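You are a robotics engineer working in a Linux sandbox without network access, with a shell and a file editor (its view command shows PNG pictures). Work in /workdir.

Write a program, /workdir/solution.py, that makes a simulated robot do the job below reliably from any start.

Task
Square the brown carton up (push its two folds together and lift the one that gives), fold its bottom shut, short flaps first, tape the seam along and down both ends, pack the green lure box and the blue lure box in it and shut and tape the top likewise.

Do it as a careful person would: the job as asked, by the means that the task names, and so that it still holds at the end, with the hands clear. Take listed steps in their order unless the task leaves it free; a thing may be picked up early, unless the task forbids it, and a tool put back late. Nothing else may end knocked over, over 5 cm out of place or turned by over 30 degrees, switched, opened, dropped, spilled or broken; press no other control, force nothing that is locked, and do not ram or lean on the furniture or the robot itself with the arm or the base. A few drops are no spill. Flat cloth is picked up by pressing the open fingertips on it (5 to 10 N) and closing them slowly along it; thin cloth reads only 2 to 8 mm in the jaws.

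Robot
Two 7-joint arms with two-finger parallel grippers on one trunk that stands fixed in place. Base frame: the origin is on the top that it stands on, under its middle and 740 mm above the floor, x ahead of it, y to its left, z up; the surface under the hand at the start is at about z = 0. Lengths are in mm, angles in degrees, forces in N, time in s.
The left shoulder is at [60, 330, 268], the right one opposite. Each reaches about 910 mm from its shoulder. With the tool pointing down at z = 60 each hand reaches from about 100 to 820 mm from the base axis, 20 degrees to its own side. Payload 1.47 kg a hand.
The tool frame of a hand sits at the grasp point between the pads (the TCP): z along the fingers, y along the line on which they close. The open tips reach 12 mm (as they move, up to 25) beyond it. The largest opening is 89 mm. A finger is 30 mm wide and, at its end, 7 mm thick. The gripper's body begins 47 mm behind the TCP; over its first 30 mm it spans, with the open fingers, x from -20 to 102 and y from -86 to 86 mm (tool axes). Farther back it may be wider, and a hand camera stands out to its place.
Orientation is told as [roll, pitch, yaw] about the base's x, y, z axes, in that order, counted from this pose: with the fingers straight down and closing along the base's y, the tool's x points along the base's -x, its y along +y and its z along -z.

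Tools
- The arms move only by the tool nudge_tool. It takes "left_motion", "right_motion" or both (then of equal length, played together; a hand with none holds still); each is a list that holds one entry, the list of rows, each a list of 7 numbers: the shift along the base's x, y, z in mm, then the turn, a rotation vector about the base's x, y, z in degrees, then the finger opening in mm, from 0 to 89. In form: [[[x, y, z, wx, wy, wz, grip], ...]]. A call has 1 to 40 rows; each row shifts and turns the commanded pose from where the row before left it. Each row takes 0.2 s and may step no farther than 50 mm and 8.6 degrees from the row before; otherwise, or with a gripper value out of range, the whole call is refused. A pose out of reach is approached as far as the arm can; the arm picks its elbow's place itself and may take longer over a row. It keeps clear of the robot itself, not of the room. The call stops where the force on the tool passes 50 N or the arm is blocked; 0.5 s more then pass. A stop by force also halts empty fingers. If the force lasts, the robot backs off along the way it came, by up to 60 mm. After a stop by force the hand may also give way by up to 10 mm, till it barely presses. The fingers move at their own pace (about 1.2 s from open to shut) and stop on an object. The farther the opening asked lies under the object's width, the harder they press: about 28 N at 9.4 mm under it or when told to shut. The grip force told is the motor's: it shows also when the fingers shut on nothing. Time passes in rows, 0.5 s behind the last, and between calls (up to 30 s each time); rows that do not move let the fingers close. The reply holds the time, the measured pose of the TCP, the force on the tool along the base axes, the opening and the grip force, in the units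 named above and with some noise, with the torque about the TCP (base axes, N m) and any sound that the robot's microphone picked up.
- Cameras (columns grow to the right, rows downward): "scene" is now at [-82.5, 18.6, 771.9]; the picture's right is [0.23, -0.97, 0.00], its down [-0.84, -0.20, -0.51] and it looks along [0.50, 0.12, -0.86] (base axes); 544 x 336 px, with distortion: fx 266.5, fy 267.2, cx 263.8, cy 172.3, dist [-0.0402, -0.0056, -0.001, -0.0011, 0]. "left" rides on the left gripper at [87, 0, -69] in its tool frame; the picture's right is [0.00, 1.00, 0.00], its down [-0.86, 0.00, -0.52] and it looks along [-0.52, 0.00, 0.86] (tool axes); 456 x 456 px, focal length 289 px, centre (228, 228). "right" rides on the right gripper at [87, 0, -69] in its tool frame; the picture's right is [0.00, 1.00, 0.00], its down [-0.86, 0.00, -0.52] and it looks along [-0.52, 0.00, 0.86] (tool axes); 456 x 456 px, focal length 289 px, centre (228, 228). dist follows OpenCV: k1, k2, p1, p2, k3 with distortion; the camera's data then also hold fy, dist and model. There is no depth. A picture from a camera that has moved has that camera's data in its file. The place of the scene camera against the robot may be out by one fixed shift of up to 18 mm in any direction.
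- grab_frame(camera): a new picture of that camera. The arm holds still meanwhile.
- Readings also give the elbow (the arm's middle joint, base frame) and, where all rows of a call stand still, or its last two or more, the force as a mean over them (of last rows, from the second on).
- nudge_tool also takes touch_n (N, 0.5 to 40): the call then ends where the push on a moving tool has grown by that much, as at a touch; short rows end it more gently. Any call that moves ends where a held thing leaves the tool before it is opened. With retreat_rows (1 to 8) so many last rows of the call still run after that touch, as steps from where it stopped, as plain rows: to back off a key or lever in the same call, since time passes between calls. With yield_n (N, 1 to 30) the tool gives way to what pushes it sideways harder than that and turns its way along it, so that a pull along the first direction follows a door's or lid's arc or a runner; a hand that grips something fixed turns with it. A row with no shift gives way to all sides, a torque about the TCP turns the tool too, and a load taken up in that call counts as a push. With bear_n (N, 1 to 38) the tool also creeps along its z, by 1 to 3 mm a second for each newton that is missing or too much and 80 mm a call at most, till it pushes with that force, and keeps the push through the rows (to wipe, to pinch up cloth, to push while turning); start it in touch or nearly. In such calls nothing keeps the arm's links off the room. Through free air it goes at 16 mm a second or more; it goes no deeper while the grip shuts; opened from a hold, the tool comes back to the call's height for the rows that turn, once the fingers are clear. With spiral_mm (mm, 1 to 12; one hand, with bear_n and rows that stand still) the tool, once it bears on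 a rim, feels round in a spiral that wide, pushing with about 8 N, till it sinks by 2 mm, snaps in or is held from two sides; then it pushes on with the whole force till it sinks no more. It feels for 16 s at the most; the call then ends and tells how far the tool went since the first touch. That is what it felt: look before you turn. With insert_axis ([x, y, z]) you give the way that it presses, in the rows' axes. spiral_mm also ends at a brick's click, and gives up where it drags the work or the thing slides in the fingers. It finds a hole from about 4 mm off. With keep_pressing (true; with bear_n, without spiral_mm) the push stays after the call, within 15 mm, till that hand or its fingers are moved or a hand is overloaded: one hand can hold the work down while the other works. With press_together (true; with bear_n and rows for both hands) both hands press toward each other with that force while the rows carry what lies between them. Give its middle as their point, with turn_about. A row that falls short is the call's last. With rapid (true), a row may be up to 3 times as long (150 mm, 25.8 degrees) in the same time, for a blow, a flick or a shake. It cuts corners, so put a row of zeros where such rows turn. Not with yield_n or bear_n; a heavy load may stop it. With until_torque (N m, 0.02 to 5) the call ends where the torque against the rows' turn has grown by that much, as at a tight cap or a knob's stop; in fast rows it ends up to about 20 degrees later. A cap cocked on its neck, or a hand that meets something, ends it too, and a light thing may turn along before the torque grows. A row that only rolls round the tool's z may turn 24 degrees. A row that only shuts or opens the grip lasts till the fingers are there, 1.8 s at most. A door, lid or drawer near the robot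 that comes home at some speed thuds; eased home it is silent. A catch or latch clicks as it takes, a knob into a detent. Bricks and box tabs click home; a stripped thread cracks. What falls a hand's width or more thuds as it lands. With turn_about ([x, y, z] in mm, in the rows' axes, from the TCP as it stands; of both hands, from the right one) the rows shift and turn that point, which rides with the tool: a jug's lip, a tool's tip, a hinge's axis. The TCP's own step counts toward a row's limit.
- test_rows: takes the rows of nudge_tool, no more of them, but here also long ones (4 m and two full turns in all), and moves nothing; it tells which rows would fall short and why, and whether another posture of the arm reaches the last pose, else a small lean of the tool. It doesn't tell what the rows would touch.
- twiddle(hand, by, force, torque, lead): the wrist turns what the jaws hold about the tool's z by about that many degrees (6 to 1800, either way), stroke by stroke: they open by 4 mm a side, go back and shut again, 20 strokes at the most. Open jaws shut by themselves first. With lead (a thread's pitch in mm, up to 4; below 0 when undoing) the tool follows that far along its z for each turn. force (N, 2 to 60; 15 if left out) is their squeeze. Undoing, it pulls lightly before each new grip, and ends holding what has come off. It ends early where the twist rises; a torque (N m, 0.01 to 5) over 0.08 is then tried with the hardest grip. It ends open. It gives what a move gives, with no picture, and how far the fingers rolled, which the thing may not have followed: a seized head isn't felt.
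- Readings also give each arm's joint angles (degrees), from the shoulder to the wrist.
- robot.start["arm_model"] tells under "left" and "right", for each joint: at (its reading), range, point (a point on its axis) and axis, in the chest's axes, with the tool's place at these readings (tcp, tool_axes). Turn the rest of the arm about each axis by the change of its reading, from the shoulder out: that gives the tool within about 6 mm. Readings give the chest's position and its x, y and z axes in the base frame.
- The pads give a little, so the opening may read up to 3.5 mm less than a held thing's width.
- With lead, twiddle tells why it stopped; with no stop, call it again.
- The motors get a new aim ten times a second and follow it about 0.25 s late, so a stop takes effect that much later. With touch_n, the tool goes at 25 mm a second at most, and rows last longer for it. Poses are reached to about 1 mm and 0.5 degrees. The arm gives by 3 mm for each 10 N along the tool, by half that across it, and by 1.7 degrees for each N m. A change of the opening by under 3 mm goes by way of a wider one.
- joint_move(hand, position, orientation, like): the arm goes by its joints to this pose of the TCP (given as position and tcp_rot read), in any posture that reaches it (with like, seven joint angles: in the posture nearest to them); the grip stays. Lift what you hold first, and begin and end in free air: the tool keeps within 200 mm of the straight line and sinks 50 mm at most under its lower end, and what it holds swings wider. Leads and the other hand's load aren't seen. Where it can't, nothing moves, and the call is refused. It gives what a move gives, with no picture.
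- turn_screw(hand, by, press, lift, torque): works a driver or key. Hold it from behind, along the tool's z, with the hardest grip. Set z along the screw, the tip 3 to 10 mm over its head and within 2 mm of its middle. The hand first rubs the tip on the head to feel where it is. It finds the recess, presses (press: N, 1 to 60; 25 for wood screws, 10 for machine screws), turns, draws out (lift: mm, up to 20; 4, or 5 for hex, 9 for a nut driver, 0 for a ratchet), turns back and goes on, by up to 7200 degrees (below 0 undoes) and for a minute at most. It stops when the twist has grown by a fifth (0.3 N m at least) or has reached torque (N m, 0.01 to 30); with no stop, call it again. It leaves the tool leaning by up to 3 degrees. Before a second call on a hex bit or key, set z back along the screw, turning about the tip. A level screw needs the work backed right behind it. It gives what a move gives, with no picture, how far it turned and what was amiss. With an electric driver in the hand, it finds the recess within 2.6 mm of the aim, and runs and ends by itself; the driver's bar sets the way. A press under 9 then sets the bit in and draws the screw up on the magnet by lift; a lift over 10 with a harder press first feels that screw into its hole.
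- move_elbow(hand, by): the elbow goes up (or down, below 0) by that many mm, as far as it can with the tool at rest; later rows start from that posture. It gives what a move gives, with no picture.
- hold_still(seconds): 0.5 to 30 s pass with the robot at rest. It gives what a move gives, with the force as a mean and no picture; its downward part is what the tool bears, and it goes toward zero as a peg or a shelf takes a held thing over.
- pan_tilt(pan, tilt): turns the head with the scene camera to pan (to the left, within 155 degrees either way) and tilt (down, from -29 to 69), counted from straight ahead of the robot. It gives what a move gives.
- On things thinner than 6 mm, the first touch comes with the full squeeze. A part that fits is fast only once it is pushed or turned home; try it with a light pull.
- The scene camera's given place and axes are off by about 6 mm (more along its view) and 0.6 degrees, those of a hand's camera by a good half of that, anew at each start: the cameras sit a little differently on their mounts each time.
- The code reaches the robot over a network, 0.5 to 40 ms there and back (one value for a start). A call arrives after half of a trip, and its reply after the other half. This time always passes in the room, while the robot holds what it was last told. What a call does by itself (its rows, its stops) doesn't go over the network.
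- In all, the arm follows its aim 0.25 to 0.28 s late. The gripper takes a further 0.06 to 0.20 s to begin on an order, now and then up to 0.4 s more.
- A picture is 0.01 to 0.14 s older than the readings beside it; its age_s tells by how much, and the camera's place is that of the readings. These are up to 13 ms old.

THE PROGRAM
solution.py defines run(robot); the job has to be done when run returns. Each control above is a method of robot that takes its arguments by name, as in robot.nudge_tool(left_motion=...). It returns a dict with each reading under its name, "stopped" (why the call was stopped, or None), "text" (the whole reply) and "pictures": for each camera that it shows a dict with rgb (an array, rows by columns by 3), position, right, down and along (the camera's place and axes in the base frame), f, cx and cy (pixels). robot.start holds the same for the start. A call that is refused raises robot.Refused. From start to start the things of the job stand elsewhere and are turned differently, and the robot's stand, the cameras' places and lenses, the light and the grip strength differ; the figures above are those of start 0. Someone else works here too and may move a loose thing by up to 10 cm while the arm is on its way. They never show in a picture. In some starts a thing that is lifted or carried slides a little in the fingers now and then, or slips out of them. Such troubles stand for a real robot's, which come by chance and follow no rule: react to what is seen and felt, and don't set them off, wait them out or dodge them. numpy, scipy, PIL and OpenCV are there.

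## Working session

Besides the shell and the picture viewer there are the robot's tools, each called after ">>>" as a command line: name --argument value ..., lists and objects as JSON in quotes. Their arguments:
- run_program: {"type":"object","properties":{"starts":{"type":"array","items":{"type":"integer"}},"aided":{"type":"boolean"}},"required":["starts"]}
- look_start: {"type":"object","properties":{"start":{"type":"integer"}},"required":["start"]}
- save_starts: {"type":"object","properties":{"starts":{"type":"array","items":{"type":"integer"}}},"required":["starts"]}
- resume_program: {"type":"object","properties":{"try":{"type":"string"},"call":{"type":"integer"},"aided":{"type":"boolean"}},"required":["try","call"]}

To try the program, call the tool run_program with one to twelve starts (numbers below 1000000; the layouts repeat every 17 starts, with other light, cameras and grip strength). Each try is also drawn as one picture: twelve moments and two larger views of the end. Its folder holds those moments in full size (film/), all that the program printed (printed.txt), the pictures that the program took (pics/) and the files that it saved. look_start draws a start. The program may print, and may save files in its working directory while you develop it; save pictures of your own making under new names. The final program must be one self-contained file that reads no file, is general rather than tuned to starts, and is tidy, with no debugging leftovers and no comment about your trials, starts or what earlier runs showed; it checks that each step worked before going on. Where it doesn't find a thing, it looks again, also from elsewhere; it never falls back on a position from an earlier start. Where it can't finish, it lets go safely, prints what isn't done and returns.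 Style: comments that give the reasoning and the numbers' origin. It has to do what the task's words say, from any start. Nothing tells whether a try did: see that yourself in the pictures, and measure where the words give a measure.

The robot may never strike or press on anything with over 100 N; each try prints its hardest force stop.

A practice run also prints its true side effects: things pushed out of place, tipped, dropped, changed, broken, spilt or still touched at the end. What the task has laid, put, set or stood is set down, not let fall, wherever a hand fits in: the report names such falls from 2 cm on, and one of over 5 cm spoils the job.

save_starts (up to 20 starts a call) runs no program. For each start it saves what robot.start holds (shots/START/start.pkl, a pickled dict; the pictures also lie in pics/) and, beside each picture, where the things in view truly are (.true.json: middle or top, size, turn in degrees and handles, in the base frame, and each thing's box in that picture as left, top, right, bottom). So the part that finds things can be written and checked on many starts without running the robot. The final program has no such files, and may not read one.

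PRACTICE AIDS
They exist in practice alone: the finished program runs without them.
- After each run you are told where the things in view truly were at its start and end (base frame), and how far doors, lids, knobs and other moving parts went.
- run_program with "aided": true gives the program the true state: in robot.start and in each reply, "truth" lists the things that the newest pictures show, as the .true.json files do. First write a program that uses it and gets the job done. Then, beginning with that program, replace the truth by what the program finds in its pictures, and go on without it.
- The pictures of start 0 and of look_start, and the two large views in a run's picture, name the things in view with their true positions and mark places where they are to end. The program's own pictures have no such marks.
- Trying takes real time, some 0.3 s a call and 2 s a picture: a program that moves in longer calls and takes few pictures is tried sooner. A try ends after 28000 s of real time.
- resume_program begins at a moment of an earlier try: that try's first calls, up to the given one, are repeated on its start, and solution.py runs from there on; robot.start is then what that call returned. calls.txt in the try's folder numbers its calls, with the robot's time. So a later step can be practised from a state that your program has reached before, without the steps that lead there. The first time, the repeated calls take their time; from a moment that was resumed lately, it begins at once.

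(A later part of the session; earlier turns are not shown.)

```bash
cd /workdir; sed -n 470,922p src/d_job.py; cat src/e_run.py
```

```text
        rig.travel(LEFT, [shifted(near(0), Z * 70 - ahead * 25), near(0), near(78)], mind_other=False)
        rig.go(LEFT, shifted(near(0), -ahead * 20), *[near(a) for a in np.linspace(0, 78, 14)])
        rig.wait(3)
        if np.linalg.norm(rig.force(LEFT)) < 2:
            raise Trouble('a hand has missed its flap')
        rig.move({hand: [flap(a) for a in np.linspace(78, 35, 8)] + [shifted(flap(35), outward * 20 + Z * 100)]
                  for hand, flap, outward in ((LEFT, near, -ahead), (RIGHT, far, ahead))})
        rig.rest(RIGHT, LEFT)
        if self.carton(HALF_SHUT, OPEN, AJAR).flaps != AJAR:
            raise Trouble('the long flaps stay up')

    # ----- taping -----

    def reach_gun(self, way_for, opening):
        """Hover at the first of the poses that way_for gives for the gun's place, and look again from there."""
        rig = self.rig
        place = self.eyes.gun()
        rig.set_grip(right=opening)
        rig.travel(RIGHT, way_for(*place))
        seen = self.eyes.gun(search=False)
        if np.linalg.norm(seen[0] - place[0]) > 25 or seen[1] @ place[1] < cos(12):
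            raise Trouble('the tape gun is not where it was')
        return seen

    def slide_gun(self, goal):
        """Draw the gun over the bench by its knob, which the fingers can pinch from any side."""
        rig = self.rig

        def way_for(origin, forward, turn):
            stops = [(at + gun_axes(to) @ ROLL_AT, to) for at, to in ((origin, forward), goal)]
            if forward @ goal[1] < cos(45):
                stops[1:1] = (TURNING_PLACE, forward), (TURNING_PLACE, goal[1])
            way = [on_tips(knob + Z * ROLL_TOP, upright(rot(Z, turn) @ to), 40) for knob, to in stops]
            return [shifted(way[0], Z * 70), *way, shifted(way[-1], Z * 50)]

        place = self.eyes.gun()
        turn = max(range(-150, 181, 30), key=lambda turn: min(
            rig.margin(RIGHT, way_for(*place, turn), [rig.things['carton']]), 30) - abs(turn) / 30)
        _, start, *way, _ = way_for(*self.reach_gun(lambda *place: way_for(*place, turn), 50), turn)
        rig.go(RIGHT, shifted(start, Z * 14))
        if not rig.go(RIGHT, shifted(start, -Z * 8), step=2, touch_n=3):
            raise Trouble('the fingers did not meet the tape gun')
        rig.shift(RIGHT, Z * 1.5)       # the tips reach farther as they shut
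        rig.set_grip(right=0)
        if abs(rig.width(RIGHT) - 2 * KNOB_RADIUS) > 5:
            raise Trouble('the knob of the tape gun is not in the fingers')
        rig.go(RIGHT, *[(level(tcp, rig.pose[RIGHT][0][2]), axes) for tcp, axes in way], step=10)
        rig.set_grip(right=50)
        rig.shift(RIGHT, Z * 70)
        rig.rest(RIGHT)

    def fetch_gun(self, waist):
        """See that the gun lies on its plate, to the right of the work. One that has slipped out may lie anyhow."""
        tried = None
        for _ in range(10):
            try:
                origin, forward = self.eyes.gun(search=False)
                axes = gun_axes(forward)
            except Trouble:
                self.eyes.standing(waist, SHUT, AJAR)       # it may have knocked the carton aside
                views = self.eyes.all_round()
                origin, axes = self.eyes.fallen_gun(views)
            up, others = axes[2, 2], [block for name, block in self.rig.things.items() if name != 'gun']
            if up > cos(10) and origin[1] < -440 and axes[:, 0] @ GUN_STATION[1] > cos(45):
                return
            unmoved = tried is not None and steps_between(tried, (origin, axes), 15, 15) == 1
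            tried = None if unmoved else (origin, axes)
            try:
                if up > cos(10) and not unmoved:
                    self.slide_gun(GUN_STATION)
                elif abs(up) < sin(15) and not unmoved:
                    self.tip_gun(origin, axes, others)
                elif up < -cos(15) and not unmoved:
                    self.flip_gun(origin, axes, others, views)
                else:       # it leans on something, or lies where there is no room to work on it
                    self.drag_gun(origin, axes)
            except Trouble as trouble:
                print(f'Could not fetch the tape gun: {trouble}.')
                self.let_go()
        raise Trouble('the tape gun does not come to lie as it should')

    def drag_gun(self, origin, axes):
        """The fingertips straddle the roll, which is 29 thick from its middle plane."""
        top = origin + axes @ (ROLL_AT + Z * 29) + Z * (29 * abs(axes[2, 2]) + 34 * np.hypot(*axes[2, :2]))
        self.drag(top, TURNING_PLACE, level(axes[:, 0]), np.clip(wrap(yaw_of(GUN_STATION[1]) - yaw_of(axes[:, 0])), -40, 40), 16)

    def tip_gun(self, origin, axes, others):
        """Push the gun from its edge over onto its plate, 15 under the roll's top. Once they touch, the fingertips
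        rise as that spot does when it tips, or their friction would hold it down and it would only slide."""
        rig = self.rig
        push, start = -unit(level(axes[:, 2])), level(origin + axes @ (ROLL_AT + Z * 82), 2 * ROLL_RADIUS - 15)
        tools = [upright(rot(Z, turn) @ push, lean) for lean in (0, 25, -25) for turn in (180, 0, 90, -90)]
        ways = [[on_tips(start + by, tool) for by in (Z * 110, 0, push * 30, push * 65 + Z * 14, push * 95 + Z * 14)]
                for tool in tools if tool[:, 2] @ push > -.1]
        rig.set_grip(right=0)
        if any(rig.go(RIGHT, pose, step=5, touch_n=10) for pose in ways[rig.travel_best(RIGHT, ways, others)][1:]):
            raise Trouble('there is no room to tip the tape gun over')
        rig.shift(RIGHT, Z * 130)
        rig.rest(RIGHT)

    def flip_gun(self, origin, axes, others, views):
        """Pinch the handle's end and lift it: the gun swivels between the pads till it hangs nose down.
        From there it can be laid on either side."""
        rig = self.rig

        def way_for(origin, axes, sign, lean):
            forward, roll = unit(level(axes[:, 0])), origin + axes @ ROLL_AT
            tool = upright(forward * sign, lean)
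            grasp = backed_off((origin + axes @ GUN_END, tool), 10)     # mid-pad
            grasp = shifted(grasp, Z * max(on_tips(Z * 2, tool, 22)[0][2] - grasp[0][2], 0))
            # It hangs 290 long, and from the left it must pass over the carton.
            hanging = vec(min(roll[0], 370), roll[1], 340 if roll[1] < -170 else 490), upright(forward * sign)
            return [backed_off(grasp, 90), grasp, shifted(grasp, Z * 10), hanging]

        def room(grasp):
            balls = np.vstack([OPEN_JAWS, HAND_BALLS])
            roll = origin + axes @ (ROLL_AT + Z * 29), axes, vec(ROLL_RADIUS, ROLL_RADIUS, 29) + 8
            return min((block_distance(grasp[0] + balls[:, :3] @ grasp[1].T, block) - balls[:, 3]).min() for block in [roll, *ROOM, *others])

        pinches = [(sign, lean) for lean in (0, 15, -15, 30, -30, 45, -45) for sign in (1, -1)
                   if room(way_for(origin, axes, sign, lean)[1]) > LEAST_MARGIN]
        ways = [way_for(origin, axes, *pinch) for pinch in pinches]
        rig.set_grip(right=70)
        sign, lean = pinches[rig.travel_best(RIGHT, ways, others)]
        seen = self.eyes.fallen_gun(views + [self.eyes.picture(RIGHT, NOT_GUN)])
        if np.linalg.norm(seen[0] - origin) > 30 or np.linalg.norm(turn_between(axes, seen[1])) > 30:
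            raise Trouble('the tape gun is not where it was')
        before, grasp, *lift = way_for(*seen, sign, lean)
        rig.go(RIGHT, before)
        if rig.go(RIGHT, grasp, step=5, touch_n=6):
            raise Trouble('the fingers landed on something by the tape gun')
        rig.set_grip(right=0)
        if abs(rig.width(RIGHT) - HANDLE_SIZE[1]) > 4:
            raise Trouble('the tape gun is not in the fingers')
        del rig.things['gun']
        rig.load[RIGHT] = np.array([[0, 0, 70, 25], [0, 0, 165, 70], [0, 0, 245, 45]])
        self.put_back = lambda: rig.holds(RIGHT) and self.lay_gun(-sign)
        rig.go(RIGHT, *lift, step=15, settle=4)
        self.put_back()

    def lay_gun(self, sign):
        """Lower the hanging gun onto its nose at the station, and lay its handle back. sign tells whether
        the camera is then toward its nose."""
        rig = self.rig
        place, forward = GUN_STATION
        axes = gun_axes(forward)

        def at(t, lean):
            """The nose is drawn along a little, for it would jam if it were pushed."""
            pinch = place + axes @ (ROLLER_AT + rot(Y, (1 - t) * 80) @ (GUN_END - ROLLER_AT)) + Z * 35 * (1 - t) ** 2
            return backed_off((pinch, upright(forward * sign, -lean * sign)), 10)

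        # The pads' friction holds it off plumb by up to 30 degrees; swinging the hand puts that on the right side.
        way = [shifted(at(0, -22), Z * 20 - forward * 50), shifted(at(0, 40), Z * 20)]
        way += [at(t, 40 - 30 * t ** 2) for t in np.linspace(0, 1, 13)]
        rig.travel(RIGHT, way)
        rig.go(RIGHT, *way[1:], step=12)
        self.put_back, rig.load[RIGHT] = None, NO_LOAD
        rig.set_grip(right=60)
        rig.go(RIGHT, backed_off(rig.pose[RIGHT], 90), step=25)
        self.eyes.note_gun(place, axes)
        rig.rest(RIGHT)

    def take_gun(self):
        rig = self.rig

        def way_for(origin, forward):
            grasp = origin + gun_axes(forward) @ GUN_GRASP, upright(forward, -GUN_SLANT)
            return [shifted(backed_off(grasp, 45), Z * 45), backed_off(grasp, 45), grasp, shifted(grasp, GUN_LIFT)]

        origin, forward = self.eyes.gun()
        if rig.margin(RIGHT, way_for(origin, forward)) < 12 or origin[0] > 300:
            self.slide_gun(GUN_STATION)
        place = self.reach_gun(way_for, 60)
        _, before, grasp, lifted = way_for(*place)
        rig.go(RIGHT, before)
        if rig.go(RIGHT, grasp, step=5, touch_n=6):
            raise Trouble('the fingers landed on the tape gun')
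        rig.set_grip(right=0)
        if abs(rig.width(RIGHT) - HANDLE_SIZE[1]) > 4:
            raise Trouble('the tape gun is not in the fingers')
        self.hold_gun(*self.eyes.held_gun(on_bench=True))
        del rig.things['gun']
        self.put_back = lambda: rig.holds(RIGHT) and self.return_gun(*place)
        rig.go(RIGHT, lifted, step=25, settle=4)

    def hold_gun(self, slant, grasp):
        origin, axes = self.gun_in_hand = gun_in_hand(slant, grasp)
        self.rig.load[RIGHT] = np.array([[*(origin + axes @ vec(*at)), radius] for *at, radius in GUN_BALLS])

    def check_gun(self):
        """The gun may have turned or slid in the fingers, and tape only takes if the roller lies flat."""
        slant, grasp = self.eyes.held_gun()
        self.hold_gun(slant, grasp)
        if abs(slant - GUN_SLANT) > 8 or np.linalg.norm(grasp - GUN_GRASP) > 12:
            raise Trouble('the tape gun has slid in the fingers')

    def return_gun(self, place, forward):
        rig = self.rig
        with contextlib.suppress(Trouble):
            self.hold_gun(*self.eyes.held_gun())
        origin, axes = self.gun_in_hand
        tool = gun_axes(forward) @ axes.T
        end = place - tool @ origin, tool
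        rig.travel(RIGHT, [shifted(end, GUN_LIFT), shifted(end, Z * 20), end, backed_off(end, 45)])
        rig.go(RIGHT, shifted(end, Z * 20), step=30)
        if not rig.shift(RIGHT, -Z * 45, step=3, touch_n=5):
            raise Trouble('the tape gun found no ground')
        self.put_back, rig.load[RIGHT] = None, NO_LOAD
        rig.set_grip(right=55)
        rig.go(RIGHT, backed_off(rig.pose[RIGHT], 40), shifted(backed_off(rig.pose[RIGHT], 45), Z * 50), step=25)
        self.eyes.note_gun(place, gun_axes(forward))
        rig.rest(RIGHT)

    def tidy_gun(self):
        self.fetch_gun(HALF_SHUT)
        for _ in range(3):
            origin, forward = self.eyes.gun()
            if np.linalg.norm(origin - self.gun_home[0]) < 25 and forward @ self.gun_home[1] > cos(15):
                return
            self.slide_gun(self.gun_home)
        raise Trouble('the tape gun is not back in its place')

    def gun_at(self, carton, along, height, rise):
        """The right hand's pose for the roller's middle over the seam's line and above the top. The gun
        moves to the right, and its handle has risen so far from that way."""
        forward, axle = carton.along * cos(rise) - Z * sin(rise), np.cross(carton.along, Z)
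        origin, axes = self.gun_in_hand
        tool = np.column_stack([forward, np.cross(axle, forward), axle]) @ axes.T
        return carton.at(0, along, carton.top + height) - tool @ (origin + axes @ ROLLER_AT), tool

    def roll(self, by, count, push, stiffness, free):
        """Roll along in some stretches, and set the roller's push anew after each."""
        rig, force = self.rig, TOP_FORCE if push[2] else END_FORCE
        try:
            rig.press(RIGHT, push, force, stiffness, 35, free)
            for _ in range(3):      # tape rips off the roll as soon as it has taken
                if 'rip' not in rig.sounds:
                    rig.shift(RIGHT, push, settle=3)
            for _ in range(count):
                rig.shift(RIGHT, by / count, step=6, settle=3)
                rig.press(RIGHT, push, force, stiffness, 12, free)
        except Trouble:
            if rig.holds(RIGHT):        # part the tape while the carton is still held
                rig.go(RIGHT, shifted(rig.pose[RIGHT], -push * 30), shifted(rig.pose[RIGHT], Z * 110 - level(push) * 80), step=20)
            raise

    def bring_gun(self, carton):
        """To the start of the tack, in a posture from which the whole strip can be laid as well."""
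        stations = [(-70, 90, 45), (-10, 12, 45), (-190, 80, 45), *TO_LEFT_END, (ROLLER_OUT, 15, 80), (-END, 12, 45),
                    (-ROLLER_OUT, -TAIL, 40), (-ROLLER_OUT - 110, 110, 40)]
        self.rig.travel(RIGHT, [self.gun_at(carton, *station) for station in stations], mind_other=False)

    def tack(self, carton):
        """The left hand shuts the long flaps, and a short piece of tape takes over from it."""
        rig = self.rig

        def shutting(angle):
            """A fingertip on each long flap, 50 from its crease."""
            opening = min(SHORT - 100 * sin(angle), 89)
            return on_tips(carton.at(0, 80, carton.top + 50 * cos(angle)), upright(carton.along, 14), opening), opening

        rig.set_grip(left=89)
        rig.travel(LEFT, [shifted(shutting(0)[0], Z * 60), shutting(90)[0]])
        for angle in (30, 45, 57, 70, 85):
            pose, opening = shutting(angle)
            rig.go(LEFT, pose, grip=opening, step=8)
        rig.hold_down(LEFT, 30)
        if abs(rig.measured(LEFT)[0][2] - shutting(90)[0][0][2]) > 7:
            raise Trouble('the long flaps do not lie flat')
        self.bring_gun(carton)
        self.check_gun()
        rig.go(RIGHT, self.gun_at(carton, -10, 22, 45), step=25)
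        rig.sounds.clear()
        self.roll(-carton.along * 90, 2, -Z, 1.8, self.tare(RIGHT))
        rig.go(RIGHT, self.gun_at(carton, -110, 30, 45), self.gun_at(carton, -190, 80, 45), step=20)
        rig.shift(LEFT, Z * 60, step=20)
        if rig.sounds.count('rip') < 2:       # the roll gives one for about each 25 mm
            raise Trouble('the tape did not take')
        carton.flaps = SHUT
        rig.things['carton'] = carton.block()

    def strip(self, carton):
        """One strip up the left end, along the seam and down the right end."""
        rig = self.rig
        way, out = -carton.along, ROLLER_OUT

        def through(*stations, step):
            rig.go(RIGHT, *[self.gun_at(carton, *station) for station in stations], step=step)

        # The left hand bears on the near flap's crease, where the gun passes it.
        hold = on_tips(carton.at(-66, 20, carton.top), upright(-carton.ahead, 28), 89)
        rig.set_grip(left=89)
        rig.travel(LEFT, [shifted(hold, Z * 60), hold])
        rig.go(LEFT, shifted(hold, Z * 3), step=15)
        rig.hold_down(LEFT, 30)
        self.check_gun()
        through(*TO_LEFT_END, step=30)
        free = self.tare(RIGHT)
        rig.sounds.clear()
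        self.roll(Z * (TAIL - 12), 2, way, 1.2, free)
        # Round each corner the roller is lifted off, for it would jam on the step between wall and flaps.
        through((out + 4, -12, 92), (out + 4, 18, 80), (END - 17, 18, 55), step=12)
        began, heard = rig.sounds[-1:] == ['rip'], len(rig.sounds)
        self.roll(way * (2 * END - 30), 5, -Z, 1.9, free)
        through((13 - END, 18, 50), (-out - 4, 18, 40), (-out - 4, -13, 40), step=12)
        whole = began and 'snap' not in rig.sounds[heard:]
        rig.sounds.clear()
        self.roll(-Z * (TAIL - 13), 2, -way, 1.7, free)
        self.strip_laid = whole and rig.sounds[:1] == ['rip']
        # Drawn off the wall, the tape parts on the blade.
        through((-out - 30, -TAIL, 40), (-out - 80, 70 - TAIL, 40), (-out - 110, 110, 40), step=20)
        rig.go(LEFT, shifted(hold, Z * 30), shifted(hold, Z * 80), step=20)
        rig.rest(LEFT)
        if not self.strip_laid:
            raise Trouble('the tape did not run from end to end')

    def tape(self, waist):
        self.fetch_gun(waist)
        if not self.strip_laid:
            tacked = self.eyes.taped(self.carton(waist, AJAR)).sum() >= 5
            self.take_gun()
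            carton = self.eyes.standing(waist, SHUT if tacked else AJAR)
            if tacked:
                self.bring_gun(carton)
            else:
                self.tack(carton)
            self.strip(carton)
            self.put_back()
        whole = self.eyes.taped(self.eyes.standing(waist, SHUT)).all()
        self.strip_laid = False
        if not whole:
            raise Trouble('the seam is not taped all along')

    # ----- turning over and packing -----

    def carton(self, waist, *stages):
        """The standing carton. If it has been pushed from the work place, it is taken back there first."""
        carton = self.eyes.standing(waist, *stages)
        if not carton.in_place():
            self.make_room()
            self.carry_carton(carton)
            carton = self.eyes.standing(waist, *stages)
        return carton

    def carry_carton(self, carton, roll=0):
        """Squeeze the end walls between the fingertips and take the carton to the work place. On the
        way it may roll toward the robot, by 180 degrees or by the last 90 of them."""
        rig = self.rig
        squeeze = {LEFT: 0., RIGHT: 0.}
        # Its middle goes just high enough for its corners and the hands to clear the bench.
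        heights = {0: carton.waist + vec(0, 10, 10, 10, 10), 90: (carton.waist, 100, 110, 90, HALF_SHUT + 10),
                   180: (HALF_OPEN, 155, 155, 125, HALF_SHUT + 10)}[roll]

        def at(hand, t, gap=0.):
            # The wrists stay above and ahead of the fingertips all the way, so the hands tilt over
            # from one edge of their tips to the other.
            yaw, rolled = rot(Z, wrap(90 - yaw_of(carton.along)) * t), 180 - roll * (1 - t) if roll else 0
            inward, up = -SIDE[hand] * (yaw @ carton.along), yaw @ rot(carton.along, 20 - rolled) @ Z
            tilt = np.interp(rolled, (0, 76, 180), (45, 0, -38)) if roll else 70
            axes, edge = attitude(inward * cos(tilt) - up * sin(tilt), -up), 15 * np.sign(tilt)
            middle = level(carton.middle + (WORK_PLACE - carton.middle) * t, np.interp(t, (0, .15, .5, .8, 1), heights))
            if roll == 180:     # farther out, or the wrists would come too near the shoulders
                middle += X * 50 * sin(rolled)
            if roll == 90:      # the hands begin level, and hold it above its middle to keep off the bench
                middle += yaw @ rot(carton.along, -90 * t) @ Z * 25
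            touch = middle - inward * (END + gap - squeeze[hand]) + up * edge
            return touch - axes @ vec(-edge, 0, tip_length(60)), axes

        def keep_squeeze(t, most):
            for _ in range(10):
                missing = 14 - sum(SIDE[hand] * rig.force(hand)[1] for hand in HANDS) / 2
                if abs(missing) < 2.5:
                    return
                for hand in HANDS:
                    squeeze[hand] += np.clip(missing / 5, -2, 2)
                if squeeze[LEFT] > most:
                    break
                rig.move({hand: [at(hand, t)] for hand in HANDS}, settle=2)
            raise Trouble('the hands have no hold on the carton')

        def set_down():
            free = sum(rig.force(hand)[2] for hand in HANDS)
            room = min((middles[:, 2] - radii).min() for middles, radii in map(rig.balls, HANDS))
            for _ in range(int(room / 2)):
                rig.move({hand: [shifted(rig.pose[hand], -Z * 2)] for hand in HANDS}, settle=3)
                if sum(rig.force(hand)[2] for hand in HANDS) > free + 3:
                    break
            self.put_back = None
            rig.move({hand: [shifted(rig.pose[hand], Y * SIDE[hand] * 25), shifted(rig.pose[hand], vec(0, SIDE[hand] * 45, 130))]
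                      for hand in HANDS}, step=20)

        rig.set_grip(left=60, right=60)
        for hand in HANDS:
            rig.travel(hand, [shifted(at(hand, 0, 40), Z * 80)] + [at(hand, t) for t in np.linspace(0, 1, 13)])
        rig.move({hand: [at(hand, 0, 25), at(hand, 0, 4)] for hand in HANDS}, step=20)
        rig.move({hand: [at(hand, 0)] for hand in HANDS}, step=2, settle=2)
        self.put_back = set_down
        keep_squeeze(0, 15)
        most = squeeze[LEFT] + 7        # if it takes more, the fingertips have slid off the walls
        for leg in np.linspace(0, 1, 31)[1:].reshape(6, 5):
            rig.move({hand: [at(hand, t) for t in leg] for hand in HANDS}, step=15, settle=2)
            keep_squeeze(leg[-1], most)
        set_down()
        rig.things['carton'] = Carton(WORK_PLACE, Y, HALF_SHUT if roll else carton.waist).block()
        rig.rest(RIGHT, LEFT)

    def turn_over(self):
        """If it slides in the hands on the way, it is set down on a long wall and rolled on from there."""
        for _ in range(4):
            self.make_room()
            carton = self.eyes.standing(HALF_OPEN, SHUT)      # its outline is much the same whichever side is up
            if self.eyes.taped(carton).mean() > .5:
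                roll = 180
            elif self.eyes.wall_up(carton):
                roll, carton = 90, Carton(carton.at((HALF_SHUT - HALF_OPEN) / 2, 0, 0), carton.along, SHORT / 2 + CARD)
            else:
                return
            self.carry_carton(carton, roll if carton.in_place() else 0)
        raise Trouble('the carton has not turned over')

    def pack(self, name):
        """The knuckles are as wide as the carton, and would lift it on their way out. So the hand goes
        in turned by 30 degrees, which leaves 4 mm on each side, and one box lies on the other."""
        rig = self.rig
        for _ in range(3):
            carton = self.carton(HALF_SHUT, OPEN)
            middle, along = carton.at(0, 0, 2 * CARD + LURE_BOX[2] * (LURES.index(name) + .5)), rot(Z, 30) @ carton.along
            if name in self.over_carton and self.eyes.holds_lure(carton, name):
                break
            plan = self.plan_lure(name, [(middle - carton.along * 6 * sign, along * sign) for sign in (1, -1)], 190, (0,))
            if plan[0] < 5:
                self.set_aside(name)
                continue
            self.over_carton.add(name)
            hand = self.carry_lure(name, plan, 190, 56)
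            seen = self.eyes.lure_below(hand, lure_block(middle, along))
            rig.rest(hand)
            if seen:
                break
        else:
            raise Trouble(f'the {name} lure box is not in the carton')
        rig.things[name] = lure_block(middle, along)
        self.loose.remove(name)

    def steps(self):
        return [('look over the bench', self.survey), ('slide the carton into place and set the head camera', self.aim_camera),
                ('square the carton up', self.square_up), ('stand it bottom up', self.stand_up),
                ('set it square', self.set_square), ('fold the bottom', self.fold_bottom),
                ('tape the bottom', lambda: self.tape(HALF_OPEN)),
                ('turn the carton over', self.turn_over), ('pack the green lure box', lambda: self.pack('green')),
                ('pack the blue lure box', lambda: self.pack('blue')), ('fold the top', self.fold_top),
                ('tape the top', lambda: self.tape(HALF_SHUT)), ('put the tape gun back', self.tidy_gun)]


def run(robot):
    """Do the steps in their order. Each looks first, so one that went wrong is simply tried again."""
    job = Job(robot)
    steps = job.steps()
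    for index, (name, step) in enumerate(steps):
        for _ in range(ATTEMPTS):
            try:
                step()
                break
            except (Trouble, robot.Refused) as trouble:
                print(f'Could not {name}: {trouble}.')
                job.recover()
        else:
            print('Not done:', '; '.join(name for name, _ in steps[index:]))
            return
    print('The carton is packed and taped.')
```

```bash
cd /workdir; cat src/a_geom.py src/b_arm.py src/c_eyes.py src/d_job.py src/e_run.py > solution.py; python3 -m py_compile solution.py && echo ok; python3 -m pyflakes solution.py 2>&1 | head; cat dev/h_tails.py; cat dev/tails.py; ls runs/086 runs/086/100 | head -40
```

```text
ok
python3.13: No module named pyflakes
def _look(job,hand,place,side,lean):
    axes=upright(side,lean)
    job.rig.travel(hand,[(place-axes@vec(87,0,-69),axes)]); job.rig.call('grab_frame',camera=hand); job.rig.rest(hand)
def after(job,i):
    try:
        if i==0 and LEAF:
            for y in(-250,-80): _look(job,RIGHT,vec(420,y,290),-X,22)
        if i in(6,11):
            c=job.eyes.standing(HALF_OPEN if i==6 else HALF_SHUT,SHUT)
            for h in HANDS: _look(job,h,c.at(0,SIDE[h]*(END+170),c.top+110),c.along*SIDE[h],15)
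    except Trouble as t: log('look failed',t)
LEAF=True
from vt import *
import sys
pat=sys.argv[1]; ims=[]
for d in frames(pat,step=(6,11),cam=['left','right']):
    f=d['T'].get('brown carton'); p=d['pic']
    if not f or abs(p['along'][1])<.6 or len(d['load']['right']): continue
    waist=HALF_OPEN if f['centre'][2]>100 else HALF_SHUT
    m,yaw,sk=true_standing(d,waist); c=Carton(m,heading(yaw),waist); side=SIDE[d['camera']]
    v=View(p); 
    g=np.array([[c.at(a,side*END,c.top-z) for a in np.arange(-45,46,1.)] for z in np.arange(-10,92,1.)])
    px=(v.project(g)*2-.5).astype(np.float32)
    im=cv2.remap(p['rgb'],px,None,cv2.INTER_LINEAR).astype(float); im=np.clip(im*200/np.percentile(im[20:,:,0],95),0,255).astype(np.uint8)
    im=big(im,1.4)
    for z in range(0,91,10): im[int((z+10)*1.4):int((z+10)*1.4)+1,:14 if z==50 else 6]=(0,255,255)
    ims.append(tag(im,d['id'][4:].split('#')[0]+d['camera'][0].upper()+('b' if waist>100 else 't')))
show(ims,8)ls: cannot access 'runs/086': No such file or directory
ls: cannot access 'runs/086/100': No such file or directory
```

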